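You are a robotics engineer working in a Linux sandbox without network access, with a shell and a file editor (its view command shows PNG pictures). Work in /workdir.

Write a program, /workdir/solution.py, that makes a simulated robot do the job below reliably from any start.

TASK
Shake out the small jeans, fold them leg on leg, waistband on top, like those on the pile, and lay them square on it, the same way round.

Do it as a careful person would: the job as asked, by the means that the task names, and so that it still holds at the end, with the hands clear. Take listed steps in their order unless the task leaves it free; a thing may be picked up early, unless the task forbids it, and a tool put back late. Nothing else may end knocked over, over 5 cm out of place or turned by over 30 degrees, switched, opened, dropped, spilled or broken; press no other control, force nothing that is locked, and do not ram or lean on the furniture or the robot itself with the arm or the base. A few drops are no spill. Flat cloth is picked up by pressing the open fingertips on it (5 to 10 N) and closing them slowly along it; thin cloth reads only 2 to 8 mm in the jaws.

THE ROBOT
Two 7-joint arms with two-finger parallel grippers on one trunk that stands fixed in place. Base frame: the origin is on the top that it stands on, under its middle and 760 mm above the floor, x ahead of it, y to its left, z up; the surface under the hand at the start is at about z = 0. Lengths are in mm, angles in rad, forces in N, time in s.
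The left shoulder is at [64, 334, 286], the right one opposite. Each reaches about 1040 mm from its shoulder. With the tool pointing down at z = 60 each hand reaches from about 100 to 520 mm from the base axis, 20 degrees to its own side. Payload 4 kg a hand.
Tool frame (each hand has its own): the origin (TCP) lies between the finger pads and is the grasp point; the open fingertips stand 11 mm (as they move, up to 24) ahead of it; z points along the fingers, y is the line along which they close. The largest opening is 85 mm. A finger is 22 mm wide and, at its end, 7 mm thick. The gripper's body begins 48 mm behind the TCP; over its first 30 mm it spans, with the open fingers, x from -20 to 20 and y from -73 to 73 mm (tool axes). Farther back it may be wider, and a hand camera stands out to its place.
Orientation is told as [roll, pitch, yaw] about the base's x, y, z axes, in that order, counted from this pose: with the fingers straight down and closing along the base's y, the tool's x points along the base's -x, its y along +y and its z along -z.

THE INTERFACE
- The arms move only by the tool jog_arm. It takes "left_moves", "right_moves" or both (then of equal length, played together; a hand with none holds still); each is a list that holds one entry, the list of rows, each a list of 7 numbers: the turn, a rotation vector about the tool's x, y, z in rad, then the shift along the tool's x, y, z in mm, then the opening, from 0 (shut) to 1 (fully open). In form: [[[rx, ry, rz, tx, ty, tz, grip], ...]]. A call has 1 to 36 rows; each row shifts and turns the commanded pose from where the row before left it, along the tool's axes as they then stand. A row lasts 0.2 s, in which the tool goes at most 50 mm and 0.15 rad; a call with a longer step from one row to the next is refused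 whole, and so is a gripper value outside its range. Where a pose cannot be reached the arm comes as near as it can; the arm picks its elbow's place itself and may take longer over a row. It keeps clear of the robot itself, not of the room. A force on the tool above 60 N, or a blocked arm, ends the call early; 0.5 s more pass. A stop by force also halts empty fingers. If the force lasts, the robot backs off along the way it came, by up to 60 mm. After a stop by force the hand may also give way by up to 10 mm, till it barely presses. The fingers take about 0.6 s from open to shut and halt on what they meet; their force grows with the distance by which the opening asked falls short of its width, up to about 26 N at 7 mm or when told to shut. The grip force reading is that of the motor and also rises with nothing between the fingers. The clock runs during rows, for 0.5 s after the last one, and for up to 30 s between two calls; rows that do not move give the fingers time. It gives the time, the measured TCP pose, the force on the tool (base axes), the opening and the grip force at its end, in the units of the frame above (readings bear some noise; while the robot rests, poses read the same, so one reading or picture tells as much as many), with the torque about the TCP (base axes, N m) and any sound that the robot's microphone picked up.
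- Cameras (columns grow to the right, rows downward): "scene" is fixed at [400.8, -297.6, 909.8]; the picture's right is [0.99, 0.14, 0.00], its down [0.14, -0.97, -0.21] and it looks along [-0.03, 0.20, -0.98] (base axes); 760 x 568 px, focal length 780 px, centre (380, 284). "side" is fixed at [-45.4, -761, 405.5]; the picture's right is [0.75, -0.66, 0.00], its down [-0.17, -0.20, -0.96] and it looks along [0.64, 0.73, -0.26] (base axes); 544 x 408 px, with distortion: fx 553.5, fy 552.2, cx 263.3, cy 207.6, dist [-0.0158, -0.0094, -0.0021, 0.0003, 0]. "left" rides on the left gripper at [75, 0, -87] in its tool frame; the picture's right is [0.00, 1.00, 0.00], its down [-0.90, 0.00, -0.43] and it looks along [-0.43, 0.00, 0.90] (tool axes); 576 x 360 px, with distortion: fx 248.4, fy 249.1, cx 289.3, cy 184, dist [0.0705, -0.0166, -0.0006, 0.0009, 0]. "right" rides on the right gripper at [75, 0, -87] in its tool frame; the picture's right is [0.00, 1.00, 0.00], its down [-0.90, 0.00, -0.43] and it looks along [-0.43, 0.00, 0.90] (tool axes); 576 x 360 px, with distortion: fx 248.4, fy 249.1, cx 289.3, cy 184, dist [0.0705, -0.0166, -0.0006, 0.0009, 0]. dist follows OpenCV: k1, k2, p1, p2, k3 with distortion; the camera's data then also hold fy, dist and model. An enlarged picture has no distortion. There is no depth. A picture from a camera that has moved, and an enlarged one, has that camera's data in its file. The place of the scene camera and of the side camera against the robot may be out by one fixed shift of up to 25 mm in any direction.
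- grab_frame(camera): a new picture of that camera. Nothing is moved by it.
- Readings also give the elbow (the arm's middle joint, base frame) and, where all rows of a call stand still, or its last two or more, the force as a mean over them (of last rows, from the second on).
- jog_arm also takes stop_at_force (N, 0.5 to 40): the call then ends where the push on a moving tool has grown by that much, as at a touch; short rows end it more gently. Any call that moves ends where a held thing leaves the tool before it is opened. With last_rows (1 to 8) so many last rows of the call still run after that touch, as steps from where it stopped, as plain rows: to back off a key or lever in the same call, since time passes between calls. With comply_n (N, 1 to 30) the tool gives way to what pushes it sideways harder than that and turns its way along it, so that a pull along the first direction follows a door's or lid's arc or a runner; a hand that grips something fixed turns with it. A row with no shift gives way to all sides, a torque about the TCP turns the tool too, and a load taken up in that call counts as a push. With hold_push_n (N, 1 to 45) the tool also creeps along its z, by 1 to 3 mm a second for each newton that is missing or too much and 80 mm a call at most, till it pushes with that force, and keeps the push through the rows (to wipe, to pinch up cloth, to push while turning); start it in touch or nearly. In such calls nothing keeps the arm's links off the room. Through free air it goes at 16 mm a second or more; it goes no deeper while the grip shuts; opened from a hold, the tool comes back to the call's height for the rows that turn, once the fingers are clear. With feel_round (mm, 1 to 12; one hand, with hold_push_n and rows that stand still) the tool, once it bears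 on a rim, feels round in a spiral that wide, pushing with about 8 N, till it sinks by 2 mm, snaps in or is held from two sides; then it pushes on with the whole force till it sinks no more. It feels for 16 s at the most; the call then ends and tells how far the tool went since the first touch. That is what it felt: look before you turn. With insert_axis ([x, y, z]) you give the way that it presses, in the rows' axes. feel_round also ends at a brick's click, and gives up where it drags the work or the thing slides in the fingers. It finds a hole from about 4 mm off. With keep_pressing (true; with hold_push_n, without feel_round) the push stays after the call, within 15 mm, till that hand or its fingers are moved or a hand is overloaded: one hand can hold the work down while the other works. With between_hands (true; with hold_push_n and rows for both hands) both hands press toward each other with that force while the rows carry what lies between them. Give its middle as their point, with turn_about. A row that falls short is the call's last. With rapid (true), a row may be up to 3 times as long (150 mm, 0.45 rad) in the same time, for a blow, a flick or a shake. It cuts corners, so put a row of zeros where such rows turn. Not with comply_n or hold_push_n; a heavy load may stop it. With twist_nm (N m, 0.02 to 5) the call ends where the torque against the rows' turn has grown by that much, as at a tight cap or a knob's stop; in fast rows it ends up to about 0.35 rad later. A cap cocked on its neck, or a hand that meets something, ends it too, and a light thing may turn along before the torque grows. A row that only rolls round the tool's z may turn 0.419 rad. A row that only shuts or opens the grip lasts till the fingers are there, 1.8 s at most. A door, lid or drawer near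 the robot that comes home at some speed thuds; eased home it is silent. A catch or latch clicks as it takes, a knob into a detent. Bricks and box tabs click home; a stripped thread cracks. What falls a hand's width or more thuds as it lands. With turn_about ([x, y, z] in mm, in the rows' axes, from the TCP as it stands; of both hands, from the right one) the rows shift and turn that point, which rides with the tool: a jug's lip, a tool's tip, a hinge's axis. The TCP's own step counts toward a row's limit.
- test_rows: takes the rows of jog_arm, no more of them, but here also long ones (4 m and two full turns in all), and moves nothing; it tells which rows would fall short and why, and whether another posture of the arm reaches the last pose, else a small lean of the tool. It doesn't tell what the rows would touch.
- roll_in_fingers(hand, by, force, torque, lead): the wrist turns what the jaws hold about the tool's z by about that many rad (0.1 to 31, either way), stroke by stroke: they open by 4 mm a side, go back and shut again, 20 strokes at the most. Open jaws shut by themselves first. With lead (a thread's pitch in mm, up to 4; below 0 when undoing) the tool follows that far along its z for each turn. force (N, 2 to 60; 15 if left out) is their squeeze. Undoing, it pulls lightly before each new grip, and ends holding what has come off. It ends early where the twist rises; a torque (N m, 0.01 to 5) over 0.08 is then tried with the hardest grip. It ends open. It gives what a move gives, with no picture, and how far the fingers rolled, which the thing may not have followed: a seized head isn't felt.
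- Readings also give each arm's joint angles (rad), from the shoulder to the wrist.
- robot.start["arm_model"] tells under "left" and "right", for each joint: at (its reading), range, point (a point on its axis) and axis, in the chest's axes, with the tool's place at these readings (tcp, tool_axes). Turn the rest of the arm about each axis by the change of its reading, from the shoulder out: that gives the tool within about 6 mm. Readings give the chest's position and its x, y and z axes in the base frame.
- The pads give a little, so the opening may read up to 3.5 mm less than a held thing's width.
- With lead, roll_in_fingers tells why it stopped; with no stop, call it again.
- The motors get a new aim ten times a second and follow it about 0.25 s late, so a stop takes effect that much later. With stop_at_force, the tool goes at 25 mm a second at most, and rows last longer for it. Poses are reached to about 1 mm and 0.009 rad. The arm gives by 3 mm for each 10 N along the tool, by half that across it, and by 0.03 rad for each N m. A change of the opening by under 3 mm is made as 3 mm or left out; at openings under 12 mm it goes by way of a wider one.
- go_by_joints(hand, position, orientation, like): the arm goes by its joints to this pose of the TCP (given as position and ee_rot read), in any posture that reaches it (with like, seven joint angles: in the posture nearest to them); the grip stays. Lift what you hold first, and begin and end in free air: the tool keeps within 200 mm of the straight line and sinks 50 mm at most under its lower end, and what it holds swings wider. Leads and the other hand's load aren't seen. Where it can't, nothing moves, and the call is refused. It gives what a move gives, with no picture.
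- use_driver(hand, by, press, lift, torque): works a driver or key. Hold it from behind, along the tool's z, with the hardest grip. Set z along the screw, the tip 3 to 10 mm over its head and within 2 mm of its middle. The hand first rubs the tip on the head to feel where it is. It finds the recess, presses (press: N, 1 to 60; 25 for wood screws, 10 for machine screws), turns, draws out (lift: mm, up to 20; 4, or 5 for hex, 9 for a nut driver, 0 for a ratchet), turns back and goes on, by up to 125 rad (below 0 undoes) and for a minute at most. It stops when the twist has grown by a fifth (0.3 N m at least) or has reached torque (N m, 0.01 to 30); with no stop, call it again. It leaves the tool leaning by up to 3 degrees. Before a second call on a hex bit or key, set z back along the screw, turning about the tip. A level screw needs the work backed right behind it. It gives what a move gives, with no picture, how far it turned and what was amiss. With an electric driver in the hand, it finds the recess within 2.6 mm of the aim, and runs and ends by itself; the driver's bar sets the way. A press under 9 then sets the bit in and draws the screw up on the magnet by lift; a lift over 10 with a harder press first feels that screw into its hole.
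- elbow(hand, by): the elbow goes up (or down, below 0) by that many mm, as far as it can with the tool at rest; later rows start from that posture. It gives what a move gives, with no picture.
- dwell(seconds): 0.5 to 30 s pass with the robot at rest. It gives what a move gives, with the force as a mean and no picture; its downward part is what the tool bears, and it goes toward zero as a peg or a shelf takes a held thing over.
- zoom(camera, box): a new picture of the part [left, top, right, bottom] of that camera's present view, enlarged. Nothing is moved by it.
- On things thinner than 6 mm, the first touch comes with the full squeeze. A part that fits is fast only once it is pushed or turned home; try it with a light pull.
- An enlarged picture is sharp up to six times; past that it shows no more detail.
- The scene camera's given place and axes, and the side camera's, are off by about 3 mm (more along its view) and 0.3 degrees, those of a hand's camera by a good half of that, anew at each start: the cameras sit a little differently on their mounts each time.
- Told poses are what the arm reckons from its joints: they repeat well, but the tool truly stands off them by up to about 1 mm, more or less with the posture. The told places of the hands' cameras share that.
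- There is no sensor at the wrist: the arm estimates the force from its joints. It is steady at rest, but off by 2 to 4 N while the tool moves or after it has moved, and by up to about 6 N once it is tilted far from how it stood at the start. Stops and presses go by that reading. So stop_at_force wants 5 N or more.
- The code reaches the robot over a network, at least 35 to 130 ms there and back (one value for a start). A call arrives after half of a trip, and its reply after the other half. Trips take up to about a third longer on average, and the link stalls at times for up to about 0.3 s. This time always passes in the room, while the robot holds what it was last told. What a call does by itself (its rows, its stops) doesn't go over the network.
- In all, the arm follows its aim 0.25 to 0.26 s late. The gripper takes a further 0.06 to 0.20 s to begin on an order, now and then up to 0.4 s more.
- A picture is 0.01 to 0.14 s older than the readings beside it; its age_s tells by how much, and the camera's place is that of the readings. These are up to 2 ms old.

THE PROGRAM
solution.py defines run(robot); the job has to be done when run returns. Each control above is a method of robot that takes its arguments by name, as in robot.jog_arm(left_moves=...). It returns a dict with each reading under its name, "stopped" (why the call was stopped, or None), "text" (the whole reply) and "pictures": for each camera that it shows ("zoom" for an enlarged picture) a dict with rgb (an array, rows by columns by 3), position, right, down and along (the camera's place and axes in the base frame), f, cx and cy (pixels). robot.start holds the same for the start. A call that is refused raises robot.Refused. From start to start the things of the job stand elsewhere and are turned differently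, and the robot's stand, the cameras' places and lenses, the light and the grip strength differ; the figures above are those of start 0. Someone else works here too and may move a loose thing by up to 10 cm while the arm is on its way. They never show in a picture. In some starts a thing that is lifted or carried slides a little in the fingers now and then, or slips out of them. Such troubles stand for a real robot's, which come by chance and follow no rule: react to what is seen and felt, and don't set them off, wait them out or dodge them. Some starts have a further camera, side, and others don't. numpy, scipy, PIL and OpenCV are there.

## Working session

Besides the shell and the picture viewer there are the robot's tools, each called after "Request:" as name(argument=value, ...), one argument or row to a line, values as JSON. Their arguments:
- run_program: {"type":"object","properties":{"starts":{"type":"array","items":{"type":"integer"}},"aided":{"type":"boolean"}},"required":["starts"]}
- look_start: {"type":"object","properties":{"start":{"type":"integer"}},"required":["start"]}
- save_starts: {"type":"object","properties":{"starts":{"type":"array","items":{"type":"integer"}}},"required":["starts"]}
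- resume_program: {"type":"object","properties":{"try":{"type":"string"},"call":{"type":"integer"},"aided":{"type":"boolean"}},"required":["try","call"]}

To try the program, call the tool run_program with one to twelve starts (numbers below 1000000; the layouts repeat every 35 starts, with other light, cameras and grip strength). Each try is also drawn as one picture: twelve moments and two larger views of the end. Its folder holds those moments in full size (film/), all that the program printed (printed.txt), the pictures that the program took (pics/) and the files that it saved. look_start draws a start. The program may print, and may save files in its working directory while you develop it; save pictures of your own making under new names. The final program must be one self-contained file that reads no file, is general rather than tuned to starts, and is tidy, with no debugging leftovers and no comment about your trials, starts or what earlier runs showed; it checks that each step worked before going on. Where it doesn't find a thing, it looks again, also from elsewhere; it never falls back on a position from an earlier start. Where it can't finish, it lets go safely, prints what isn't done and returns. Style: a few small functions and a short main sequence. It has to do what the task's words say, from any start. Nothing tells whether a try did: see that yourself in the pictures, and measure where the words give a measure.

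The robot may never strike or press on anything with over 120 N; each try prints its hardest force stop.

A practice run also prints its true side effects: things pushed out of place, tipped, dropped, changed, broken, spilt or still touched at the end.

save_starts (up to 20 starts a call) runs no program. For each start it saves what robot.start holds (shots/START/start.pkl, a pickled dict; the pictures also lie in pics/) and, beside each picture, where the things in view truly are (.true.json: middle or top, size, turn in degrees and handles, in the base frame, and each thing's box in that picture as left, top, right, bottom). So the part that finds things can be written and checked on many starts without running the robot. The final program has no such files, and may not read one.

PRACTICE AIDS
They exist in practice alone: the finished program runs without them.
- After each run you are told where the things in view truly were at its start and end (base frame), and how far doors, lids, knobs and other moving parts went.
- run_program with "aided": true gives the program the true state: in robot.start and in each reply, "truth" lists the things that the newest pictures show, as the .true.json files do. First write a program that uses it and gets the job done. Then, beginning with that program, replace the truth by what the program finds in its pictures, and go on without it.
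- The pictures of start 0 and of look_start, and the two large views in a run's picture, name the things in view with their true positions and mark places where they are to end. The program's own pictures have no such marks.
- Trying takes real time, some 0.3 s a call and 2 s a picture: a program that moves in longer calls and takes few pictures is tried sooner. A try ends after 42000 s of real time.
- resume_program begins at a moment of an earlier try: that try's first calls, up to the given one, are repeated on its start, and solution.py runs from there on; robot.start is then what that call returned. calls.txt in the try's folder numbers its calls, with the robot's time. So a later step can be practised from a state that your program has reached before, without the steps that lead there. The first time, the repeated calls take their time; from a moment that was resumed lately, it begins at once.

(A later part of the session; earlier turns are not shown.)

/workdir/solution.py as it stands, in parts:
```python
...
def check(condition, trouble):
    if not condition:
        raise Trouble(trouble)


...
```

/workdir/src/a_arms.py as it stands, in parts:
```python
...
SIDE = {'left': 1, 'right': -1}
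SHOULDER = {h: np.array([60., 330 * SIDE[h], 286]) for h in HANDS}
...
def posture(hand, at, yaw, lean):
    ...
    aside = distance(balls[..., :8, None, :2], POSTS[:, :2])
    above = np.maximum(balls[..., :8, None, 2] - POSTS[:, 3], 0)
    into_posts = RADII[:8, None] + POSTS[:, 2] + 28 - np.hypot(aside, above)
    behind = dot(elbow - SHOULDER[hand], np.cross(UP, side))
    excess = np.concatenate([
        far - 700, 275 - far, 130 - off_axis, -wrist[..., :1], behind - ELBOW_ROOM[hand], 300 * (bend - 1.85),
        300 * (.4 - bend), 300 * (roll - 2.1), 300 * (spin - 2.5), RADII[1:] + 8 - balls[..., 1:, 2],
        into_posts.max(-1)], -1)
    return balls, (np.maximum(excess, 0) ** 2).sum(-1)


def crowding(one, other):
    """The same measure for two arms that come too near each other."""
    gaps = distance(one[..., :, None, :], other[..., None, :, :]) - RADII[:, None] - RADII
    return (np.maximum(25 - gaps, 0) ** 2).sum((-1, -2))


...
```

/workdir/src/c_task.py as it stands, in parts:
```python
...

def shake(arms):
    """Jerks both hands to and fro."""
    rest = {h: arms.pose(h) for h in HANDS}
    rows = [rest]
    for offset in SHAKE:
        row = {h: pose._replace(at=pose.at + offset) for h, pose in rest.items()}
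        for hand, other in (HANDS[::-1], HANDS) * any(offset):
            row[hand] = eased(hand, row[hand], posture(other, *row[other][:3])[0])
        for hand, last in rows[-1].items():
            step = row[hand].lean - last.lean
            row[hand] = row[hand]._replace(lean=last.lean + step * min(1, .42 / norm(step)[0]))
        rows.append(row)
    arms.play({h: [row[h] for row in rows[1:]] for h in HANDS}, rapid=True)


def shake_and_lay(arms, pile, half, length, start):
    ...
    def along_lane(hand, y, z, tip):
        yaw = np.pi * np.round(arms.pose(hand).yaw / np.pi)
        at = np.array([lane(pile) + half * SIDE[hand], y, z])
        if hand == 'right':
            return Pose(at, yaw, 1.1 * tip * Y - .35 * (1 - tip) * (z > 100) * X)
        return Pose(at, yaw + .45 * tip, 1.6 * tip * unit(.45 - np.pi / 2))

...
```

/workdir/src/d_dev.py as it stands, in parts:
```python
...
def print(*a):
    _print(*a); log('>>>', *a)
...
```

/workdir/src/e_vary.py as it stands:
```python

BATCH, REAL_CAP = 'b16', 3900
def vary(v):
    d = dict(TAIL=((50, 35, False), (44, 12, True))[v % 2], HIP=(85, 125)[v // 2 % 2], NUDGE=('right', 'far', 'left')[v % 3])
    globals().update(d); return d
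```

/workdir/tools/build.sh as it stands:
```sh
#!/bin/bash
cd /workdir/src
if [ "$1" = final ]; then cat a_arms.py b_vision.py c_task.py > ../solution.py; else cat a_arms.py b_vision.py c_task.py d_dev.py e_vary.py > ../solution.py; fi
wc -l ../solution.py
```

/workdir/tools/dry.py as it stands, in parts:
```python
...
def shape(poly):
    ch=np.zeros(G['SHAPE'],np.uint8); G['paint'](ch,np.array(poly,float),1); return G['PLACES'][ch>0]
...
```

```bash
cd /workdir; cat src/b_vision.py; cat tools/dry.py
```

```text
# ---------------------------------------------------------------- vision

CELL, CORNER, SHAPE = 2., np.array([-100., -1100.]), (600, 1000)  # the map of the table
PLACES = np.moveaxis(np.indices(SHAPE), 0, -1) * CELL + CORNER
FINGERS = np.array([(0, 300), (140, 262), (170, 212), (207, 212), (203, 342), (373, 342), (369, 212),
                    (407, 212), (436, 262), (576, 300), (576, 360), (0, 360)])  # in a hand camera's picture
PILE_TOP = 54.

# along points from the end with the waistband to the other; half holds half the length and half the width.
Pile = namedtuple('Pile', 'centre along half')


def pile_axes(pile):
    return np.array([pile.along, left_of(pile.along)])


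def lens(picture):
    matrix = [[picture['f'], 0, picture['cx']], [0, picture.get('fy', picture['f']), picture['cy']], [0, 0, 1]]
    return np.array(matrix, float), np.array(picture.get('dist', np.zeros(5)), float)


def on_level(picture, pixels, z):
    """Where the rays through pixels meet the height z."""
    flat = cv2.undistortPoints(np.reshape(pixels, (-1, 1, 2)).astype(float), *lens(picture))[:, 0]
    rays = flat @ np.array([picture['right'], picture['down']]) + picture['along']
    eye = np.array(picture['position'])
    return eye[:2] + rays[:, :2] * (eye[2] - z) / np.maximum(-rays[:, 2:], .05)


def sample(picture, image, places, z):
    """The values of an image at a grid of places at height z."""
    axes = np.array([picture['right'], picture['down'], picture['along']])
    local = (raised(places.reshape(-1, 2), z) - picture['position']) @ axes.T
    pixels = cv2.projectPoints(local, np.zeros(3), np.zeros(3), *lens(picture))[0]
    return cv2.remap(image, pixels.reshape(places.shape).astype(np.float32), None, cv2.INTER_LINEAR)


def grid(centre, way, along, across):
    return centre + along[:, None, None] * way + across[:, None] * left_of(way)


def blueness(picture):
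    rgb = cv2.GaussianBlur(picture['rgb'].astype(np.float32), (0, 0), .8)
    return (rgb[..., 2] - rgb[..., 0]) / (rgb.sum(-1) + 15)


def denim(picture):
    """Mask of the denim in a hand camera's picture."""
    blue = cv2.fillPoly(blueness(picture), [FINGERS], -1)
    smooth = cv2.blur(blue, (3, 3))
    core = (smooth > max(np.percentile(smooth, 99) - .085, .015)).astype(np.uint8)
    core = cv2.morphologyEx(core, cv2.MORPH_OPEN, np.ones((5, 5), np.uint8))
    core = cv2.morphologyEx(core, cv2.MORPH_CLOSE, np.ones((5, 5), np.uint8))
    return core | (cv2.dilate(core, np.ones((5, 5), np.uint8)) & (blue > -.08))


def paint(chart, outline, value):
    cv2.fillPoly(chart, [np.round((outline - CORNER)[:, ::-1] / CELL).astype(np.int32)], value)


def patches(pictures, z, pile=None):
    """The patches of denim at height z but for the pile, as the nearest camera sees them: arrays of points, largest first."""
    whole, nearest = np.zeros(SHAPE, np.uint8), np.full(SHAPE, np.inf)
    for picture in pictures:
        chart, eye = np.zeros_like(whole), np.array(picture['position'])
        mask = cv2.resize(denim(picture), None, fx=2, fy=2, interpolation=cv2.INTER_NEAREST)
        for outline in cv2.findContours(mask, cv2.RETR_EXTERNAL, cv2.CHAIN_APPROX_NONE)[0]:
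            paint(chart, on_level(picture, outline / 2 - .25, z), 1)
        if pile:
            foot = grid(pile.centre, pile.along, *np.outer(pile.half + 17, (-1, 1))).reshape(-1, 2)
            top = eye[:2] + (foot - eye[:2]) * (eye[2] - z) / (eye[2] - PILE_TOP)
            paint(chart, cv2.convexHull(np.r_[foot, top].astype(np.float32))[:, 0], 0)
        far = distance(PLACES, eye[:2])
        whole, nearest = np.where(far < nearest, chart, whole), np.minimum(far, nearest)
    count, labels, stats, _ = cv2.connectedComponentsWithStats(whole, connectivity=4)
    return sorted((PLACES[labels == n] for n in range(1, count) if stats[n, 4] * CELL ** 2 > 3000), key=len, reverse=True)


def jeans_in(pictures, pile, z=6):
    found = patches(pictures, z, pile)
    check(found, 'the jeans are not in sight')
    return found[0]


def boxed(points):
    """The least rectangle round a patch, as a Pile, and how much of it the patch fills."""
    centre, size, angle = cv2.minAreaRect(points.astype(np.float32))
    along = unit(np.radians(angle + 90 * (size[1] > size[0])))
    box = Pile(np.array(centre), along * np.sign(along[0] + 1e-9), np.sort(size)[::-1] / 2)
    return box, len(points) * CELL ** 2 / (np.prod(size) + 1)


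def pile_in(picture):
    """The patch that looks most like a pile of folded jeans, or None."""
    boxes = [boxed(points) for points in patches([picture], PILE_TOP - 14)]
    boxes = [(box, fill) for box, fill in boxes if fill > .85 and 105 < box.half[0] < 165 and 80 < box.half[1] < 130]
    return max(boxes, key=lambda found: found[1])[0] if boxes else None


def stitching(picture, pile, end):
    """How clearly the seam of a waistband shows across one end (+1 or -1) of the pile."""
    places = grid(pile.centre, end * pile.along, pile.half[0] - np.arange(14., 66), np.arange(-10., 70))
    light = np.log(sample(picture, picture['rgb'][..., 2].astype(np.float32), places, PILE_TOP - 8) + 5).mean(1)
    return (light[:-12] + light[12:] - 2 * light[6:-6]).max()


def loose_end(points):
    """The point of a patch that sticks out most, and the way from there into the patch."""
    rim = cv2.convexHull(points.astype(np.float32))[:, 0].astype(float)
    tip = rim[np.maximum(260 - distance(rim[:, None], points[::7]), 0).sum(1).argmin()]
    return tip, toward(tip, points[distance(points, tip) < 90].mean(0))


def leg_end(points, way):
    """Middle of the end of a band of cloth that runs along way, and its direction there."""
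    for _ in range(3):
        depth = (points @ way).max() - points @ way
        check(depth.max() > 60, 'no leg lies in sight')
        near = points[(depth > 35) & (depth < 75)].mean(0)
        behind = points[(depth > 125) & (depth < 165) & (distance(points, near) < 170)]
        if len(behind):
            way = toward(behind.mean(0), near)
    along, across = (points - near) @ way, (points - near) @ left_of(way)
    check((np.abs(across) < 15).any(), 'no leg lies in sight')
    end = along[np.abs(across) < 15].max()
    band = across[(np.abs(along - end + 30) < 8) & (np.abs(across) < 130)]
    return near + end * way + (band.max() + band.min()) / 2 * left_of(way), way


def waist_edge(points, way):
    """The waistband that ends a patch toward way: its outward normal, its near and its far corner."""
    def length(normal):
        along = points @ normal
        return (along > along.max() - 22).sum() * (1 + normal @ way)

    points = points[points @ way > (points @ way).max() - 160]
    normal = max(unit(heading(way) + np.radians(np.arange(-50, 51, 2))), key=length)
    across = left_of(normal) * np.sign(left_of(normal)[0])
    near, far = [points[np.argmax(points @ (1.3 * normal + side * across))] for side in (-1, 1)]
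    return normal, near, far


def spans(points, origin, way, stations):
    """The offsets of a patch's right and left edge from a line, at stations along it."""
    along, across = (points - origin) @ way, (points - origin) @ left_of(way)
    bands = [across[np.abs(along - station) < 5] for station in stations]
    check(all(map(len, bands)), 'the jeans do not lie stretched out')
    return np.array([(band.min(), band.max()) for band in bands])


def straight(points, near, far):
    """Whether the edge of a patch keeps close to the line between its near and its far corner."""
    bulge = spans(points, (near + far) / 2, toward(near, far), np.arange(-90, 91, 15))[:, 1]
    return np.abs(bulge).max() < 22


def left_behind(picture, end, way):
    """Whether denim still lies on the table from end on along way, as far as the picture shows that stretch."""
    places = grid(end, way, np.arange(20., 111, 10), np.arange(-50., 51, 10))
    blue = (blueness(picture) > -.06).astype(np.uint8)
    return sample(picture, blue, places, 4).sum() > .4 * sample(picture, np.ones_like(blue), places, 4).sum()


def rumpled(picture, pile):
    """The depth of the shadows that run across the top of the jeans on the pile."""
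    places = grid(pile.centre, pile.along, np.arange(-110., 115), np.arange(-55., 35))
    blue = cv2.GaussianBlur(picture['rgb'][..., 2].astype(np.float32), (0, 0), .7)
    light = np.log(sample(picture, blue, places, PILE_TOP + 48) + 5)
    return np.percentile(cv2.morphologyEx(light, cv2.MORPH_BLACKHAT, np.ones((31, 1), np.uint8))[25:-25], 98)


import os,sys,glob,json,time,copy,re; sys.path.insert(0,'/workdir/tools')
from lib import *; from mock import Mock
n=int(sys.argv[1]); verbose=len(sys.argv)>2
G={'__name__':'sol'}; exec(open('/workdir/solution.py').read(),G)
def pile(s):
    th=[t for f in glob.glob(f'/workdir/shots/{s}/pics/000_*.true.json') for t in json.load(open(f))['things']]
    return np.array([t for t in th if 'folded' in t['name'] and t['centre'][2]>25][0]['centre'][:2])
C=pile(n); PILE=G['Pile'](C,G['unit'](np.radians(-47. if n==6 else 0.)),np.array([132,100.]))
def shape(poly):
    ch=np.zeros(G['SHAPE'],np.uint8); G['paint'](ch,np.array(poly,float),1); return G['PLACES'][ch>0]
def seen(*a,**k):
    w=G['where'](); x=G['lane'](PILE); h=105 if C[1]>300 else 75
    half=[(0,0),(133,0),(163,100),(175,160),(178,230),(h+58,710),(h-58,710),(0,235)]
    full=half+[(-u,s) for u,s in half[::-1]]
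    if 'loose' in w: return shape([C+(190,-470)+np.array(p) for p in[(-120,-100),(0,-230),(60,-220),(110,0),(60,130),(-100,110)]])
    if 'hems' in w and 'find_hems' in w: return shape([(x+u,C[1]-150-710+s) for u,s in[(0,0),(133,0),(178,220),(163,710),(47,710),(0,235),(-47,710),(-163,710),(-178,220),(-133,0)]])
    if 'strip' in w: return shape([(x-u,C[1]-145-s) for u,s in half])
    return shape([(x+u,C[1]-145-s) for u,s in full])
class M(Mock):
    def grab_frame(s,camera): return {'pictures':{camera:None}}
m=M(n); m.r['stopped']=None; back={}
def LOG(s):
    st=re.search(r' s(\d+) l:',s)
    if verbose and ' pic ' not in s or s.startswith('>>>') or (st and int(st[1])>12) or 'sway' in s or ('crowd' in s and float(s.split()[-1])>10): print(re.sub(r' (F|E%s)\[[^]]*\]|np.float64|array'%('' if len(sys.argv)>3 else '|q'),'',re.sub(r'(\.\d\d)\d+',r'\1',s))[:230])
G['LOG']=LOG; G['variant']=lambda name:int(os.environ.get('V',n)); G['_print']=lambda *a:None; G['WORKING_TIME']=int(os.environ.get('T',50))
G['left_behind']=lambda *a:False; G['rumpled']=lambda *a:.3; G['jeans_in']=seen; G['pile_in']=lambda p:PILE; G['stitching']=lambda *a:0
G['patches']=lambda *a:[shape([C+p for p in[(-130,-100),(130,-100),(130,100),(-130,100)]])]
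def tail(arms,pile,spot=None):
    arms.look(left=spot); return {'left':(spot+[-50,-30],np.array([0,-1.]))}
G['find_tail']=tail
print('====',n,C); t0=time.time(); G['run'](m); print([b[:4] for b in m.bad[:8]],round(m.t),round(time.time()-t0))

for h in('left','right'):
    T=np.array([[t[0],*t[2:]] for t in m.trace if t[1]==h]); k=T[:,1].argmin(); w=np.hypot(np.maximum(T[:,1]-(C[0]-380),0),np.maximum(T[:,2]-(C[1]-912),0))
    print('   elbow',h,'wall gap',T[k,1]-(C[0]-640),'at',T[k,0],*(('wardrobe',w.min().round(),'at',T[w.argmin(),0]) if h=='right' else ()))
```

```bash
cd /workdir; tools/build.sh; nproc; for L in 7 12 23 30 0 25; do (V=0 python3 tools/dry.py $L > /tmp/dry_$L.txt 2>&1 &) ; done; sleep 100; cat /tmp/dry_{7,12,23,30,0,25}.txt; diff <(sed -n '/^def shake_and_lay/,/^def open_waist/p' tools/old/c15.py) <(sed -n '/^def shake_and_lay/,/^def open_waist/p' src/c_task.py)
```

```text
1089 ../solution.py
2
==== 7 [425. 164.]
#37 [63.0/10] open_waist.shake_and_lay.through.move s18 l:[530,-285,402] w7 L[19,-38] Y4 r:[270,-285,401] w7 L[-6,7] Y0 
>>> TIDY OK
>>> time up
[] 288 31
   elbow left wall gap 241.0 at 36.0
   elbow right wall gap 178.0 at 60.0 wardrobe 142.0 at 95.0
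==== 12 [425.  64.]
>>> This attempt failed: there is no clear way for the arms
#39 [65.4/14] put_down.move s37 l:[505,-430,50] w7 L[17,-29] Y26 r:[295,-430,50] w7 L[-2,1] Y0 
>>> Not done: the jeans do not lie neatly folded on the pile.
[(53.0, 'right', 0, 15), (53.0, 'right', 2, 8), (53.0, 'right', 4, 6), (53.0, 'right', 6, 4)] 74 15
   elbow left wall gap 235.0 at 36.0
   elbow right wall gap 189.0 at 53.0 wardrobe 439.0 at 24.0
==== 23 [225. 164.]
#37 [63.2/10] open_waist.shake_and_lay.through.move s48 l:[480,-284,402] w7 L[20,-40] Y4 r:[220,-285,401] w7 L[-13,-2] Y0 
#56 [95.3/19] shake_out.shake_and_lay.through.move s23 l:[444,-272,409] w7 L[12,-42] Y4 r:[256,-272,409] w7 L[-8,6] Y0 
>>> TIDY OK
>>> time up
[(84.5, 'right', 0, 3)] 288 34
   elbow left wall gap 395.0 at 117.0
   elbow right wall gap 362.0 at 60.0 wardrobe 375.0 at 132.0
==== 30 [475. 114.]
#37 [63.6/12] open_waist.shake_and_lay.through.move s39 l:[530,-310,426] w7 L[21,-42] Y4 r:[270,-310,426] w7 L[-5,3] Y0 
>>> TIDY OK
>>> time up
[(52.9, 'right', 0, 5)] 290 34
   elbow left wall gap 185.0 at 36.0
   elbow right wall gap 122.0 at 61.0 wardrobe 258.0 at 132.0
==== 0 [325. 164.]
#37 [63.0/11] open_waist.shake_and_lay.through.move s18 l:[530,-284,401] w7 L[19,-38] Y4 r:[270,-284,401] w7 L[-6,7] Y0 
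>>> TIDY OK
>>> time up
[] 288 33
   elbow left wall gap 341.0 at 36.0
   elbow right wall gap 297.0 at 182.0 wardrobe 163.0 at 66.0
==== 25 [475. 214.]
>>> TIDY OK
>>> time up
[] 287 29
   elbow left wall gap 191.0 at 36.0
   elbow right wall gap 130.0 at 56.0 wardrobe 164.0 at 131.0
1,2c1,2
< def shake_and_lay(arms, pile, half, longer=0, shift=0):
<     """Lifts the jeans with the hands side by side, shakes them and lays them along the lane, away from the pile.
---
> def shake_and_lay(arms, pile, half, length, start):
>     """Shakes the jeans, which hang that long, with the hands side by side; lays them along the lane from y = start on.
4c4
<     High up, the hands tip about the edge that they hold, so that they do not skew the cloth.
---
>     A dip onto the table stops their swinging. High up, the hands tip about the edge that they hold.
10,11c10,14
<             return Pose(at, yaw, 1.1 * tip * Y - OUT * (1 - tip) * (z > 100) * X)
<         return Pose(at - DROP * tip * UP, yaw + .45 * tip * LEVEL, 1.6 * tip * LEVEL * unit(.45 - np.pi / 2))
---
>             return Pose(at, yaw, 1.1 * tip * Y - .35 * (1 - tip) * (z > 100) * X)
>         return Pose(at, yaw + .45 * tip, 1.6 * tip * unit(.45 - np.pi / 2))
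> 
>     def through(speed, *places):
>         arms.move(speed, **{h: [along_lane(h, *place) for place in places] for h in HANDS})
14,18c17,20
<     beside, top = pile.centre[1] - 70, 745 + longer
<     start = beside + shift
<     end = max(start - LAY_LENGTH - longer, LEFT_REACH)
<     arms.move(350, **{h: [arms.shifted(h, 100 * UP * (arms.pose(h).at[2] < 200)), along_lane(h, beside, top, 1),
<                           along_lane(h, start, top, 1)] for h in HANDS})
---
>     beside, end = pile.centre[1] - 105, max(start - length - 15, LEFT_REACH)
>     top = length + PILE_TOP * (start > beside)
>     arms.move(350, **{h: [arms.shifted(h, 100 * UP * (arms.pose(h).at[2] < 200)), along_lane(h, beside, length + 95, 1),
>                           along_lane(h, max(start, beside), length + 95, 1)] for h in HANDS})
20,22c22,28
<     bend, last = np.array([start - 175, top - 140, .55]), np.array([end + 60, top + 47 - start + end, 0])
<     for path in ([(start - 60, top - 75, .85), bend, (bend + last) / 2 * (1, 1, .5)], [last, (end, 12, 0)]):
<         arms.move(220, **{h: [along_lane(h, *place) for place in path] for h in HANDS})
---
>     through(220, (start, top - 90, 1))
>     arms.rest(3)
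>     through(120, (start, top + 25, 1))
>     extra(arms, 'swing', 'left')
>     bend, last = np.array([start - 165, top - 75, .6]), np.array([end + 60, max(length - start + end + 70, 60), 0])
>     for path in ([(start - 70, top - 5, .87), bend, (bend + last) / 2 * (1, 1, .5)], [last, (end, 12, 0)]):
>         through(220, *path)
```

```bash
cd /workdir; cat > /tmp/t1.py <<'E'
import numpy as np
G={'__name__':'sol'}; exec(open('/workdir/src/a_arms.py').read().replace("    return balls, (np.maximum(excess, 0) ** 2).sum(-1)","    global EX; EX=excess\n    return balls, (np.maximum(excess, 0) ** 2).sum(-1)"),G)
L=G['LEANS']; L=np.array([(x,y) for x in np.arange(-12,13) for y in np.arange(-12,13)])*.1
for lane in (350,400):
 for half in (130,95):
  for yaw in (0,.3,-.3):
   print('lane',lane,'half',half,'yawL',yaw)
   for z in (550,450,350,250,150):
    row=[]
    for y in (-200,-250,-300,-350,-408):
        bl,cl=G['posture']('left',np.array([lane+half,y,z]),np.full(len(L),yaw),L)
        br,cr=G['posture']('right',np.array([lane-half,y,z]),np.full(len(L),0.),L)
        il=np.argsort(cl)[:60]; ir=np.argsort(cr+30*(L**2).sum(1))[:80]
        c=cl[il,None]+cr[ir]+G['crowding'](bl[il][:,None],br[ir])
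        row.append('%3.0f/%3.0f/%3.0f'%(np.sqrt(c.min()),np.sqrt(cl.min()),np.sqrt(cr.min())))
    print('  z',z,*row)
E
python3 /tmp/t1.py
```

```text
lane 350 half 130 yawL 0
  z 550  63/  0/ 63  83/  0/ 83  95/  0/ 95  96/  0/ 96  83/  0/ 83
  z 450  14/  0/ 14  34/  0/ 34  45/  0/ 45  46/  0/ 46  34/  0/ 34
  z 350   0/  0/  0   0/  0/  0   0/  0/  0   0/  0/  0   0/  0/  0
  z 250   0/  0/  0   0/  0/  0   0/  0/  0   0/  0/  0   0/  0/  0
  z 150   0/  0/  0   0/  0/  0   0/  0/  0   0/  0/  0   0/  0/  0
lane 350 half 130 yawL 0.3
  z 550  63/  0/ 63  83/  0/ 83  95/  0/ 95  96/  0/ 96  83/  0/ 83
  z 450  14/  0/ 14  34/  0/ 34  45/  0/ 45  46/  0/ 46  34/  0/ 34
  z 350   0/  0/  0   0/  0/  0   0/  0/  0   0/  0/  0   0/  0/  0
  z 250   0/  0/  0   0/  0/  0   0/  0/  0   0/  0/  0   0/  0/  0
  z 150   0/  0/  0   0/  0/  0   0/  0/  0   0/  0/  0   0/  0/  0
lane 350 half 130 yawL -0.3
  z 550  63/  0/ 63  83/  0/ 83  95/  0/ 95  96/  0/ 96  83/  0/ 83
  z 450  14/  0/ 14  34/  0/ 34  45/  0/ 45  46/  0/ 46  34/  0/ 34
  z 350   0/  0/  0   0/  0/  0   0/  0/  0   0/  0/  0   0/  0/  0
  z 250   0/  0/  0   0/  0/  0   0/  0/  0   0/  0/  0   0/  0/  0
  z 150   0/  0/  0   0/  0/  0   0/  0/  0   0/  0/  0   0/  0/  0
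lane 350 half 95 yawL 0
  z 550  40/  0/ 40  59/  0/ 59  69/  0/ 69  70/  0/ 70  59/  0/ 59
  z 450   0/  0/  0  11/  0/ 11  21/  0/ 21  22/  0/ 22  12/  0/ 12
  z 350   0/  0/  0   0/  0/  0   0/  0/  0   0/  0/  0   0/  0/  0
  z 250   0/  0/  0   0/  0/  0   0/  0/  0   0/  0/  0   0/  0/  0
  z 150   0/  0/  0   0/  0/  0   0/  0/  0   0/  0/  0   0/  0/  0
lane 350 half 95 yawL 0.3
  z 550  40/  0/ 40  59/  0/ 59  69/  0/ 69  70/  0/ 70  59/  0/ 59
  z 450   0/  0/  0  11/  0/ 11  21/  0/ 21  22/  0/ 22  12/  0/ 12
  z 350   0/  0/  0   0/  0/  0   0/  0/  0   0/  0/  0   0/  0/  0
  z 250   0/  0/  0   0/  0/  0   0/  0/  0   0/  0/  0   0/  0/  0
  z 150   0/  0/  0   0/  0/  0   0/  0/  0   0/  0/  0   0/  0/  0
lane 350 half 95 yawL -0.3
  z 550  40/  0/ 40  59/  0/ 59  69/  0/ 69  70/  0/ 70  59/  0/ 59
  z 450   0/  0/  0  11/  0/ 11  21/  0/ 21  22/  0/ 22  12/  0/ 12
  z 350   0/  0/  0   0/  0/  0   0/  0/  0   0/  0/  0   0/  0/  0
  z 250   0/  0/  0   0/  0/  0   0/  0/  0   0/  0/  0   0/  0/  0
  z 150   0/  0/  0   0/  0/  0   0/  0/  0   0/  0/  0   0/  0/  0
lane 400 half 130 yawL 0
  z 550  31/  0/ 31  48/  0/ 48  57/  0/ 57  58/  0/ 58  48/  0/ 48
  z 450   0/  0/  0   4/  0/  4  11/  0/ 11  12/  0/ 12   4/  0/  4
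  z 350   0/  0/  0   0/  0/  0   0/  0/  0   0/  0/  0   0/  0/  0
  z 250   0/  0/  0   0/  0/  0   0/  0/  0   0/  0/  0   0/  0/  0
  z 150   0/  0/  0   0/  0/  0   0/  0/  0   0/  0/  0   0/  0/  0
lane 400 half 130 yawL 0.3
  z 550  31/  0/ 31  48/  0/ 48  57/  0/ 57  58/  0/ 58  48/  0/ 48
  z 450   0/  0/  0   4/  0/  4  11/  0/ 11  12/  0/ 12   4/  0/  4
  z 350   0/  0/  0   0/  0/  0   0/  0/  0   0/  0/  0   0/  0/  0
  z 250   0/  0/  0   0/  0/  0   0/  0/  0   0/  0/  0   0/  0/  0
  z 150   0/  0/  0   0/  0/  0   0/  0/  0   0/  0/  0   0/  0/  0
lane 400 half 130 yawL -0.3
  z 550  31/  0/ 31  48/  0/ 48  57/  0/ 57  58/  0/ 58  48/  0/ 48
  z 450   0/  0/  0   4/  0/  4  11/  0/ 11  12/  0/ 12   4/  0/  4
  z 350   0/  0/  0   0/  0/  0   0/  0/  0   0/  0/  0   0/  0/  0
  z 250   0/  0/  0   0/  0/  0   0/  0/  0   0/  0/  0   0/  0/  0
  z 150   0/  0/  0   0/  0/  0   0/  0/  0   0/  0/  0   0/  0/  0
lane 400 half 95 yawL 0
  z 550   8/  0/  8  24/  0/ 24  33/  0/ 33  35/  0/ 35  24/  0/ 24
  z 450   0/  0/  0   0/  0/  0   0/  0/  0   0/  0/  0   0/  0/  0
  z 350   0/  0/  0   0/  0/  0   0/  0/  0   0/  0/  0   0/  0/  0
  z 250   0/  0/  0   0/  0/  0   0/  0/  0   0/  0/  0   0/  0/  0
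  z 150   0/  0/  0   0/  0/  0   0/  0/  0   0/  0/  0   0/  0/  0
lane 400 half 95 yawL 0.3
  z 550   8/  0/  8  24/  0/ 24  33/  0/ 33  35/  0/ 35  24/  0/ 24
  z 450   0/  0/  0   0/  0/  0   0/  0/  0   0/  0/  0   0/  0/  0
  z 350   0/  0/  0   0/  0/  0   0/  0/  0   0/  0/  0   0/  0/  0
  z 250   0/  0/  0   0/  0/  0   0/  0/  0   0/  0/  0   0/  0/  0
  z 150   0/  0/  0   0/  0/  0   0/  0/  0   0/  0/  0   0/  0/  0
lane 400 half 95 yawL -0.3
  z 550   8/  0/  8  24/  0/ 24  33/  0/ 33  35/  0/ 35  24/  0/ 24
  z 450   0/  0/  0   0/  0/  0   0/  0/  0   0/  0/  0   0/  0/  0
  z 350   0/  0/  0   0/  0/  0   0/  0/  0   0/  0/  0   0/  0/  0
  z 250   0/  0/  0   0/  0/  0   0/  0/  0   0/  0/  0   0/  0/  0
  z 150   0/  0/  0   0/  0/  0   0/  0/  0   0/  0/  0   0/  0/  0
```

```bash
cd /workdir; python3 - <<'E'
p='src/c_task.py'; s=open(p).read()
s=s.replace("""        at = np.array([lane(pile) + half * SIDE[hand], y, z])
""","""        over_shoulder = y < -200 and z > 380
        at = np.array([lane(pile) + half * SIDE[hand] + 45 * over_shoulder, y, z])
""")
open(p,'w').write(s)
E
tools/build.sh; for L in 12 23 30 7; do (V=1 python3 tools/dry.py $L > /tmp/dry_$L.txt 2>&1 &) ; done; sleep 80; cat /tmp/dry_{12,23,30,7}.txt
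```

```text
1090 ../solution.py
==== 12 [425.  64.]
#37 [63.4/8] open_waist.shake_and_lay.through.move s43 l:[575,-335,467] w7 L[25,-45] Y4 r:[315,-335,467] w7 L[5,5] Y0 
>>> TIDY OK
#177 [259.3/20] tidy.loosen.pinch.touch.move s23 l:[566,-328,114] w35.0 L[60,6] Y5 r:[394,-777,450] w85.0 L[10,-6] Y0 
#178 [260.3/21] tidy.loosen.pinch.touch.move s30 l:[576,-327,20] w35.0 L[60,6] Y5 r:[394,-777,450] w85.0 L[10,-6] Y0 
>>> time up
[(85.0, 'right', 0, 10)] 290 22
   elbow left wall gap 235.0 at 36.0
   elbow right wall gap 173.0 at 53.0 wardrobe 314.0 at 164.0
==== 23 [225. 164.]
>>> This attempt failed: there is no clear way for the arms
#39 [64.6/9] put_down.move s43 l:[455,-430,50] w7 L[13,-26] Y26 r:[245,-430,50] w7 L[-9,2] Y0 
>>> Not done: the jeans do not lie neatly folded on the pile.
[(52.2, 'right', 0, 3)] 73 9
   elbow left wall gap 438.0 at 59.0
   elbow right wall gap 368.0 at 60.0 wardrobe 428.0 at 60.0
==== 30 [475. 114.]
#37 [63.4/7] open_waist.shake_and_lay.through.move s17 l:[575,-310,442] w7 L[21,-42] Y4 r:[315,-309,442] w7 L[4,9] Y-0 
>>> TIDY OK
>>> time up
[] 289 22
   elbow left wall gap 185.0 at 36.0
   elbow right wall gap 132.0 at 61.0 wardrobe 258.0 at 132.0
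==== 7 [425. 164.]
#37 [63.0/8] open_waist.shake_and_lay.through.move s22 l:[575,-285,417] w7 L[19,-38] Y4 r:[315,-285,416] w7 L[0,10] Y-0 
>>> TIDY OK
>>> time up
[] 287 19
   elbow left wall gap 241.0 at 36.0
   elbow right wall gap 176.0 at 60.0 wardrobe 159.0 at 95.0
```

```bash
cd /workdir; cat > /tmp/t2.py <<'E'
import sys,numpy as np
src=open('/workdir/tools/dry.py').read()
src=src.replace("exec(open('/workdir/solution.py').read(),G)","""exec(open('/workdir/solution.py').read().replace("    return balls, (np.maximum(excess, 0) ** 2).sum(-1)","    global EX; EX=excess\\n    return balls, (np.maximum(excess, 0) ** 2).sum(-1)").replace("        check(self.strain < 50,","        if self.strain>15: explain(fine)\\n        check(self.strain < 50,"),G)
NAMES='far near offaxis wristx behind bendmax bendmin roll spin'.split()+['z%d'%i for i in range(10)]+['posts%d'%i for i in range(8)]
def explain(fine):
    print('--',G['where']()); B=[];E=[]
    for i,h in enumerate(G['HANDS']):
        b,c=G['posture'](h,fine[i,:,:3],fine[i,:,3],fine[i,:,4:6]); B.append(b); E.append(G['EX'].copy())
    cr=np.sqrt(G['crowding'](*B))
    for k in range(fine.shape[1]):
        print('  ',fine[1,k,:3].round(),np.degrees(fine[:,k,4:6]).round().tolist(),'crowd %.0f'%cr[k],[{NAMES[j]:int(e[k,j]) for j in range(e.shape[1]) if e[k,j]>4} for e in E])
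G['explain']=explain
G['lay_by_hems']=lambda *a:sys.exit()""")
exec(src)
E
(V=1 python3 /tmp/t2.py 23 > /tmp/o1 2>&1 &); V=1 python3 /tmp/t2.py 12 > /tmp/o2 2>&1; sleep 3; cat /tmp/o1 /tmp/o2
```

```text
==== 23 [225. 164.]
-- open_waist.shake_and_lay.through.move.plan
   [220. -31. 665.] [[33.0, -68.0], [5.0, 36.0]] crowd 0 [{}, {}]
   [220. -66. 650.] [[31.0, -63.0], [12.0, 29.0]] crowd 0 [{}, {}]
   [ 220. -114.  615.] [[29.0, -58.0], [14.0, 20.0]] crowd 0 [{}, {'behind': 21, 'bendmax': 20}]
   [ 220. -161.  580.] [[26.0, -53.0], [11.0, 13.0]] crowd 0 [{}, {'behind': 34, 'bendmax': 35}]
   [ 231. -192.  539.] [[24.0, -47.0], [7.0, 7.0]] crowd 0 [{}, {'behind': 31, 'bendmax': 35}]
   [ 242. -223.  498.] [[22.0, -43.0], [2.0, 3.0]] crowd 0 [{}, {'behind': 22, 'bendmax': 28}]
   [ 254. -254.  457.] [[21.0, -39.0], [-3.0, 2.0]] crowd 0 [{}, {'behind': 10, 'bendmax': 13}]
   [ 265. -284.  416.] [[20.0, -36.0], [-6.0, 2.0]] crowd 0 [{}, {}]
>>> This attempt failed: there is no clear way for the arms
-- put_down.move.plan
   [224.  -8. 680.] [[32.0, -65.0], [2.0, 40.0]] crowd 0 [{}, {}]
   [228. -19. 680.] [[29.0, -57.0], [6.0, 38.0]] crowd 0 [{}, {}]
   [232. -31. 680.] [[27.0, -50.0], [9.0, 36.0]] crowd 0 [{}, {}]
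   [237. -43. 680.] [[26.0, -44.0], [13.0, 34.0]] crowd 0 [{}, {}]
   [241. -54. 680.] [[25.0, -40.0], [16.0, 32.0]] crowd 0 [{}, {}]
   [245. -66. 680.] [[26.0, -39.0], [19.0, 30.0]] crowd 0 [{}, {}]
   [245. -98. 646.] [[25.0, -35.0], [18.0, 24.0]] crowd 0 [{}, {'behind': 9, 'bendmax': 9}]
   [ 245. -131.  612.] [[23.0, -33.0], [16.0, 18.0]] crowd 0 [{}, {'behind': 19, 'bendmax': 18}]
   [ 245. -164.  578.] [[22.0, -31.0], [13.0, 12.0]] crowd 0 [{}, {'behind': 26, 'bendmax': 26}]
   [ 245. -196.  544.] [[21.0, -29.0], [9.0, 7.0]] crowd 0 [{}, {'behind': 28, 'bendmax': 31}]
   [ 245. -219.  495.] [[18.0, -26.0], [2.0, 2.0]] crowd 0 [{}, {'behind': 19, 'bendmax': 24}]
   [ 245. -243.  445.] [[16.0, -24.0], [-4.0, -1.0]] crowd 0 [{}, {'behind': 7, 'bendmax': 9}]
   [ 245. -266.  396.] [[14.0, -22.0], [-8.0, -2.0]] crowd 0 [{}, {}]
   [ 245. -290.  346.] [[12.0, -21.0], [-9.0, -2.0]] crowd 0 [{}, {}]
   [ 245. -313.  297.] [[11.0, -20.0], [-8.0, -1.0]] crowd 0 [{}, {}]
   [ 245. -336.  248.] [[11.0, -20.0], [-7.0, -1.0]] crowd 0 [{}, {}]
   [ 245. -360.  198.] [[11.0, -20.0], [-7.0, -0.0]] crowd 0 [{}, {}]
   [ 245. -383.  149.] [[11.0, -22.0], [-7.0, 0.0]] crowd 0 [{}, {}]
   [ 245. -407.   99.] [[12.0, -23.0], [-7.0, 1.0]] crowd 0 [{}, {}]
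   [ 245. -430.   50.] [[13.0, -26.0], [-9.0, 2.0]] crowd 0 [{}, {}]
#39 [64.6/4] put_down.move s43 l:[455,-430,50] w7 L[13,-26] Y26 r:[245,-430,50] w7 L[-9,2] Y0 
>>> Not done: the jeans do not lie neatly folded on the pile.
[(52.2, 'right', 0, 3)] 73 4
   elbow left wall gap 438.0 at 59.0
   elbow right wall gap 368.0 at 60.0 wardrobe 428.0 at 60.0
==== 12 [425.  64.]
-- open_waist.shake_and_lay.through.move.plan
   [ 270. -131.  665.] [[34.0, -70.0], [20.0, 25.0]] crowd 0 [{}, {'offaxis': 13, 'behind': 11, 'bendmax': 19}]
   [ 270. -166.  650.] [[33.0, -66.0], [22.0, 18.0]] crowd 0 [{}, {'offaxis': 20, 'behind': 19, 'bendmax': 32}]
   [ 285. -198.  627.] [[31.0, -61.0], [21.0, 13.0]] crowd 0 [{}, {'offaxis': 9, 'behind': 23, 'bendmax': 29}]
   [ 300. -229.  603.] [[30.0, -57.0], [20.0, 9.0]] crowd 0 [{}, {'behind': 24, 'bendmax': 24}]
   [ 315. -261.  580.] [[28.0, -52.0], [18.0, 6.0]] crowd 0 [{}, {'behind': 18, 'bendmax': 18}]
   [ 315. -286.  542.] [[27.0, -49.0], [13.0, 4.0]] crowd 0 [{}, {'behind': 12, 'bendmax': 13}]
   [ 315. -310.  504.] [[26.0, -46.0], [8.0, 4.0]] crowd 0 [{}, {'behind': 4, 'bendmax': 4}]
   [ 315. -334.  466.] [[25.0, -45.0], [5.0, 5.0]] crowd 0 [{}, {}]
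#37 [63.4/3] open_waist.shake_and_lay.through.move s43 l:[575,-335,467] w7 L[25,-45] Y4 r:[315,-335,467] w7 L[5,5] Y0 
```

```bash
cd /workdir; python3 - <<'E'
p='src/c_task.py'; s=open(p).read()
s=s.replace("""        over_shoulder = y < -200 and z > 380
        at = np.array([lane(pile) + half * SIDE[hand] + 45 * over_shoulder, y, z])
""","""        at = np.array([max(lane(pile), past_shoulder(y, z) + half) + half * SIDE[hand], y, z])
""")
s=s.replace('''def shake(arms):
''','''def past_shoulder(y, z):
    """The least x at which the right hand gets past its own shoulder."""
    x0, y0, _ = SHOULDER['right']
    return x0 + np.sqrt(max(min(z / 2, 310) ** 2 - (y - y0) ** 2, 0))


def shake(arms):
''')
open(p,'w').write(s)
E
tools/build.sh; for L in 12 23 30 7; do (V=1 python3 tools/dry.py $L > /tmp/dry_$L.txt 2>&1 &) ; done; sleep 60; cat /tmp/dry_{12,23,30,7}.txt; for L in 11 21 25 0; do (V=0 python3 tools/dry.py $L > /tmp/dry_$L.txt 2>&1 &) ; done; sleep 60; cat /tmp/dry_{11,21,25,0}.txt
```

```text
1095 ../solution.py
==== 12 [425.  64.]
>>> TIDY OK
#177 [259.3/22] tidy.loosen.pinch.touch.move s23 l:[566,-328,114] w35.0 L[60,6] Y5 r:[394,-777,450] w85.0 L[10,-6] Y0 
#178 [260.3/22] tidy.loosen.pinch.touch.move s30 l:[576,-327,20] w35.0 L[60,6] Y5 r:[394,-777,450] w85.0 L[10,-6] Y0 
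>>> time up
[(85.0, 'right', 0, 10)] 290 23
   elbow left wall gap 235.0 at 36.0
   elbow right wall gap 173.0 at 53.0 wardrobe 314.0 at 164.0
==== 23 [225. 164.]
#37 [63.0/7] open_waist.shake_and_lay.through.move s13 l:[523,-284,416] w7 L[19,-37] Y4 r:[263,-285,417] w7 L[-6,5] Y0 
#56 [95.1/13] shake_out.shake_and_lay.through.move s13 l:[444,-272,409] w7 L[12,-39] Y4 r:[256,-272,409] w7 L[-8,7] Y-0 
>>> TIDY OK
>>> time up
[(52.2, 'right', 0, 3), (84.4, 'right', 0, 3)] 287 24
   elbow left wall gap 395.0 at 117.0
   elbow right wall gap 378.0 at 182.0 wardrobe 375.0 at 132.0
==== 30 [475. 114.]
>>> TIDY OK
>>> time up
[] 289 23
   elbow left wall gap 185.0 at 36.0
   elbow right wall gap 141.0 at 61.0 wardrobe 258.0 at 132.0
==== 7 [425. 164.]
>>> TIDY OK
>>> time up
[] 287 20
   elbow left wall gap 241.0 at 36.0
   elbow right wall gap 187.0 at 36.0 wardrobe 142.0 at 95.0
==== 11 [475. 414.]
>>> TIDY OK
>>> time up
[] 278 19
   elbow left wall gap 187.0 at 252.0
   elbow right wall gap 133.0 at 36.0 wardrobe 54.0 at 67.0
==== 21 [275. 314.]
>>> TIDY OK
>>> time up
[] 287 20
   elbow left wall gap 342.0 at 206.0
   elbow right wall gap 332.0 at 56.0 wardrobe 257.0 at 133.0
==== 25 [475. 214.]
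>>> TIDY OK
>>> time up
[] 287 20
   elbow left wall gap 191.0 at 36.0
   elbow right wall gap 130.0 at 56.0 wardrobe 164.0 at 131.0
==== 0 [325. 164.]
>>> TIDY OK
>>> time up
[] 288 20
   elbow left wall gap 341.0 at 36.0
   elbow right wall gap 297.0 at 182.0 wardrobe 159.0 at 66.0
```

```bash
cd /workdir; V=0 python3 tools/dry.py 11 v e 2>&1 | sed -n 28,48p | cut -c1-260; ls runs; ls runs/015 | head -30
```

```text
#33 [57.7/1] open_waist.shake_and_lay.through.move s0 l:[530,254,550] w7 L[37,-73] Y26 q[-0.3,0.2,0.4,1.7,-1.4,1.7,0.4] r:[270,254,550] w7 L[13,62] Y0 q[-1.0,-0.1,-1.8,1.5,-0.9,0.7,-0.5] 
#34 [58.9/1] open_waist.shake_and_lay.rest s0 l:[530,254,550] w7 L[37,-73] Y26 q[-0.3,0.2,0.4,1.7,-1.4,1.7,0.4] r:[270,254,550] w7 L[13,62] Y-0 q[-1.0,-0.2,-1.8,1.5,-0.9,0.7,-0.5] 
#35 [60.4/1] open_waist.shake_and_lay.through.move s0 l:[530,254,665] w7 L[38,-74] Y26 q[-0.3,0.2,0.4,1.4,-1.5,1.8,0.0] r:[270,254,665] w7 L[11,62] Y-0 q[-1.2,-0.3,-1.8,1.1,-1.0,1.1,-0.7] 
#37 [63.6/1] open_waist.shake_and_lay.through.move s0 l:[530,-126,313] w7 L[15,-32] Y4 q[0.6,0.4,-0.0,1.4,-0.4,0.8,-0.5] r:[270,-126,312] w7 L[-11,25] Y0 q[-0.9,-0.1,-1.1,1.9,-0.5,1.4,-0.0] 
#38 [66.1/1] open_waist.shake_and_lay.through.move s1 l:[530,-401,12] w7 L[16,-26] Y0 q[1.0,1.3,0.1,0.6,-0.2,0.7,-0.9] r:[270,-401,12] w7 L[-8,10] Y0 q[-0.8,0.6,-0.5,2.4,0.4,0.4,0.0] 
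#39 [66.1/1] open_waist.shake_and_lay.raise_elbow s0 l:[530,-401,12] w7 L[16,-26] Y0 q[1.0,1.3,0.1,0.6,-0.2,0.7,-0.9] r:[270,-401,12] w7 L[-8,10] Y0 q[-0.8,0.6,-0.5,2.4,0.4,0.4,0.0] 
#40 [66.9/1] open_waist.release s0 l:[531,-402,10] w50.0 L[16,-26] Y0 q[1.0,1.3,0.1,0.6,-0.2,0.7,-0.9] r:[270,-401,9] w50.0 L[-8,10] Y0 q[-0.8,0.6,-0.5,2.4,0.4,0.4,0.0] 
#41 [68.0/1] open_waist.release.lift_clear.move s0 l:[533,-406,114] w85.0 L[17,-28] Y0 q[1.0,1.2,0.1,0.6,-0.2,0.8,-0.9] r:[269,-399,112] w85.0 L[-8,10] Y0 q[-1.1,0.3,-0.7,2.3,0.2,0.8,0.2] 
#42 [71.0/1] shake_out.find_waist.scan.swing s0 l:[379,164,450] w85.0 L[10,0] Y-0 q[0.6,0.0,0.0,1.4,0.1,1.6,-0.6] r:[270,-401,122] w85.0 L[-8,10] Y0 q[-1.1,0.3,-0.7,2.3,0.2,0.8,0.2] 
#43 [74.0/1] shake_out.find_waist.scan.swing s0 l:[379,164,450] w85.0 L[10,0] Y-0 q[0.6,0.0,0.0,1.4,0.1,1.6,-0.6] r:[379,-326,450] w85.0 L[10,0] Y-0 q[0.0,-0.1,0.0,1.5,0.0,1.6,-0.0] 
   = find_waist {'right':(([306.,268.]),([-6.12e-17,-1.00e+00])),'left':(([494.,268.]),([-6.12e-17,-1.00e+00]))}
#46 [76.2/1] shake_out.pinch.touch.move s0 l:[494,245,114] w50.0 L[0,0] Y0 q[0.3,0.5,0.1,1.8,-0.1,0.8,-0.1] r:[306,245,114] w50.0 L[0,0] Y-0 q[1.0,1.0,-0.4,1.0,0.4,1.2,-1.4] 
#47 [77.4/1] shake_out.pinch.touch.move s0 l:[494,245,6] w50.0 L[0,0] Y0 q[0.3,0.7,0.1,1.9,-0.1,0.6,-0.1] r:[306,245,6] w50.0 L[0,0] Y-0 q[1.0,1.1,-0.4,1.1,0.4,1.0,-1.4] 
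#48 [78.7/1] shake_out.pinch.touch.rest s0 l:[494,245,6] w50.0 L[0,0] Y0 q[0.3,0.7,0.1,1.9,-0.1,0.6,-0.1] r:[306,245,6] w50.0 L[0,0] Y-0 q[1.0,1.1,-0.4,1.1,0.4,1.0,-1.4] 
#49 [81.2/1] shake_out.pinch s0 l:[494,245,9] w7 L[0,0] Y0 q[0.2,0.7,0.1,1.9,-0.1,0.6,-0.1] r:[306,245,9] w7 L[0,0] Y-0 q[1.0,1.1,-0.4,1.1,0.4,1.0,-1.4] 
#50 [82.0/1] shake_out.move s0 l:[494,245,46] w7 L[0,0] Y0 q[0.3,0.6,0.1,1.8,-0.1,0.7,-0.1] r:[306,245,46] w7 L[0,0] Y-0 q[1.0,1.0,-0.4,1.1,0.4,1.1,-1.4] 
#51 [84.8/1] shake_out.shake_and_lay.move s1 l:[492,309,755] w7 L[41,-66] Y26 q[-0.6,0.2,0.2,1.0,-1.5,1.9,-0.3] r:[308,309,755] w7 L[6,71] Y0 q[0.7,0.4,-0.7,0.6,-0.1,1.0,-1.2] 
#52 [88.5/1] shake_out.shake_and_lay.shake s0 l:[492,309,755] w7 L[41,-66] Y26 q[-0.2,0.2,0.8,1.0,-1.7,2.0,-0.3] r:[308,309,755] w7 L[6,71] Y0 q[0.6,0.4,-0.9,0.6,0.1,1.0,-1.2] 
#53 [90.0/1] shake_out.shake_and_lay.through.move s0 l:[492,279,570] w7 L[40,-72] Y26 q[-0.1,0.2,0.8,1.7,-1.5,1.9,0.4] r:[308,279,570] w7 L[4,68] Y0 q[0.1,0.3,-1.2,1.4,-0.2,0.5,-0.9] 
#54 [91.2/1] shake_out.shake_and_lay.rest s0 l:[492,279,570] w7 L[40,-72] Y26 q[-0.1,0.2,0.7,1.7,-1.4,1.9,0.4] r:[308,279,570] w7 L[4,68] Y0 q[0.1,0.3,-1.2,1.4,-0.2,0.5,-0.9] 
#55 [92.8/1] shake_out.shake_and_lay.through.move s0 l:[492,279,685] w7 L[40,-74] Y26 q[-0.1,0.1,0.7,1.4,-1.6,1.9,0.0] r:[308,279,685] w7 L[3,67] Y0 q[0.3,0.3,-1.0,0.9,-0.1,0.9,-1.1] 
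003_start0
004_start3
005_start3
006_start10
006_start15
006_start16
006_start19
006_start22
006_start24
007_start10
007_start13
007_start15
007_start16
007_start19
007_start24
007_start27
007_start28
007_start3
007_start31
007_start33
007_start34
008_start10
008_start13
008_start15
008_start16
008_start19
008_start24
008_start27
008_start28
008_start3
008_start31
008_start33
008_start34
009_start0
009_start10
009_start13
009_start2
009_start20
009_start21
009_start23
009_start25
009_start3
009_start5
009_start7
009_start8
010_start35
010_start36
010_start37
010_start38
010_start40
010_start42
010_start43
010_start47
010_start55
010_start56
010_start58
010_start60
011_start102
011_start70
011_start71
011_start72
011_start73
011_start74
011_start76
011_start78
011_start82
011_start83
011_start91
011_start95
012_start105
012_start106
012_start108
012_start109
012_start110
012_start112
012_start113
012_start118
012_start125
012_start130
012_start137
012_start139
013_start140
013_start141
013_start142
013_start143
013_start144
013_start148
013_start152
013_start153
013_start155
013_start161
013_start167
013_start172
014_start175
014_start176
014_start177
014_start178
014_start179
014_start180
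014_start183
014_start185
014_start187
014_start190
014_start198
014_start200
015_start145
015_start147
015_start149
015_start151
015_start156
015_start158
015_start159
015_start162
015_start165
015_start168
015_start169
015_start174ls: cannot access 'runs/015': No such file or directory
```

```bash
cd /workdir; for r in 015_start151 014_start176; do echo $r; f=$(ls runs/$r/log.txt runs/$r/*/log.txt 2>/dev/null | head -1); grep -o '^#[0-9]* \[[0-9./]*\] [a-z_.]*\| r:\[[-0-9,]*\].*' $f | paste - - 2>/dev/null | head -0; python3 - "$f" <<'E'
import sys,re,numpy as np
out=[]
for l in open(sys.argv[1]):
    m=re.search(r'^(#\d+) \S+ (\S+).* r:(\[[^]]*\]).* E(\[[^]]*\]) q\[[^]]*\]',l)
    if m:
        e=np.array(eval(m[4])); out.append((np.hypot(max(e[0]-95,0),max(e[1]+498,0)),m[1],m[2],m[3],e))
for o in sorted(out,key=lambda o:o[0])[:5]: print(o)
E
done; grep -n "wardrobe" -r tools/*.py | head; cat shots/11/pics/000_scene.true.json | head -60
```

```text
015_start151
(np.float64(75.29276193632427), '#58', 'shake_out.lay_by_hems.find_hems.scan.swing', '[311,-387,123]', array([ 133, -433,  687]))
(np.float64(75.66372975210778), '#57', 'shake_out.release.lift_clear.move', '[311,-385,113]', array([ 132, -432,  688]))
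(np.float64(100.68763578513501), '#77', 'shake_out.lay_by_hems.stroke_out.lift_clear.move', '[293,-463,116]', array([ 152, -415,  688]))
(np.float64(100.68763578513501), '#78', 'shake_out.scan.swing', '[294,-465,127]', array([ 152, -415,  688]))
(np.float64(126.0), '#54', 'shake_out.shake_and_lay.move', '[311,-388,12]', array([ 221, -507,  632]))
014_start176
(np.float64(28.0), '#34', 'open_waist.shake_and_lay.move', '[266,-80,376]', array([  87, -470,  682]))
(np.float64(40.0), '#88', 'open_waist.shake_and_lay.move', '[270,-70,384]', array([  78, -458,  687]))
(np.float64(135.79396157414365), '#55', 'loosen.loosen.put_down.move', '[393,-580,450]', array([ 117, -364,  701]))
(np.float64(135.79396157414365), '#56', 'loosen.loosen.put_down', '[393,-580,450]', array([ 117, -364,  701]))
(np.float64(135.79396157414365), '#57', 'loosen.loosen.put_down.move', '[393,-580,450]', array([ 117, -364,  701]))
tools/dry.py:35:    print('   elbow',h,'wall gap',T[k,1]-(C[0]-640),'at',T[k,0],*(('wardrobe',w.min().round(),'at',T[w.argmin(),0]) if h=='right' else ()))
{"time_s": 0.0, "things": [{"name": "small blue jeans", "centre": [653.0, -60.0, 27.0], "corners": [[563.0, -164.0, 8.0], [743.0, -222.0, 8.0], [686.0, 67.0, 45.0], [581.0, 106.0, 9.0]], "top_z": 107.0, "own_corners": [[692.0, -211.0, 19.0], [726.0, -103.0, 24.0], [711.0, 25.0, 10.0], [659.0, -81.0, 6.0]], "lies_open": 0.26, "neck": [641.0, -20.0, 2.0], "box": [178, 375, 513, 568]}, {"name": "folded small jeans", "centre": [475.0, 414.0, 40.0], "size": [199.0, 264.0, 27.0], "yaw": 91.0, "tilt": 0, "foot_top_z": [27.0, 54.0], "box": [686, 185, 760, 427]}, {"name": "folded small jeans", "centre": [482.0, 418.0, 13.0], "size": [199.0, 264.0, 27.0], "yaw": 89.0, "tilt": 0, "foot_top_z": [-1.0, 28.0], "box": [688, 214, 760, 434]}]}
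```

```bash
cd /workdir; tools/build.sh; ls var | grep b16; cp src/c_task.py tools/old/c16.py; cp src/b_vision.py tools/old/b16.py; cp src/a_arms.py tools/old/a16.py
```

```text
1095 ../solution.py
```

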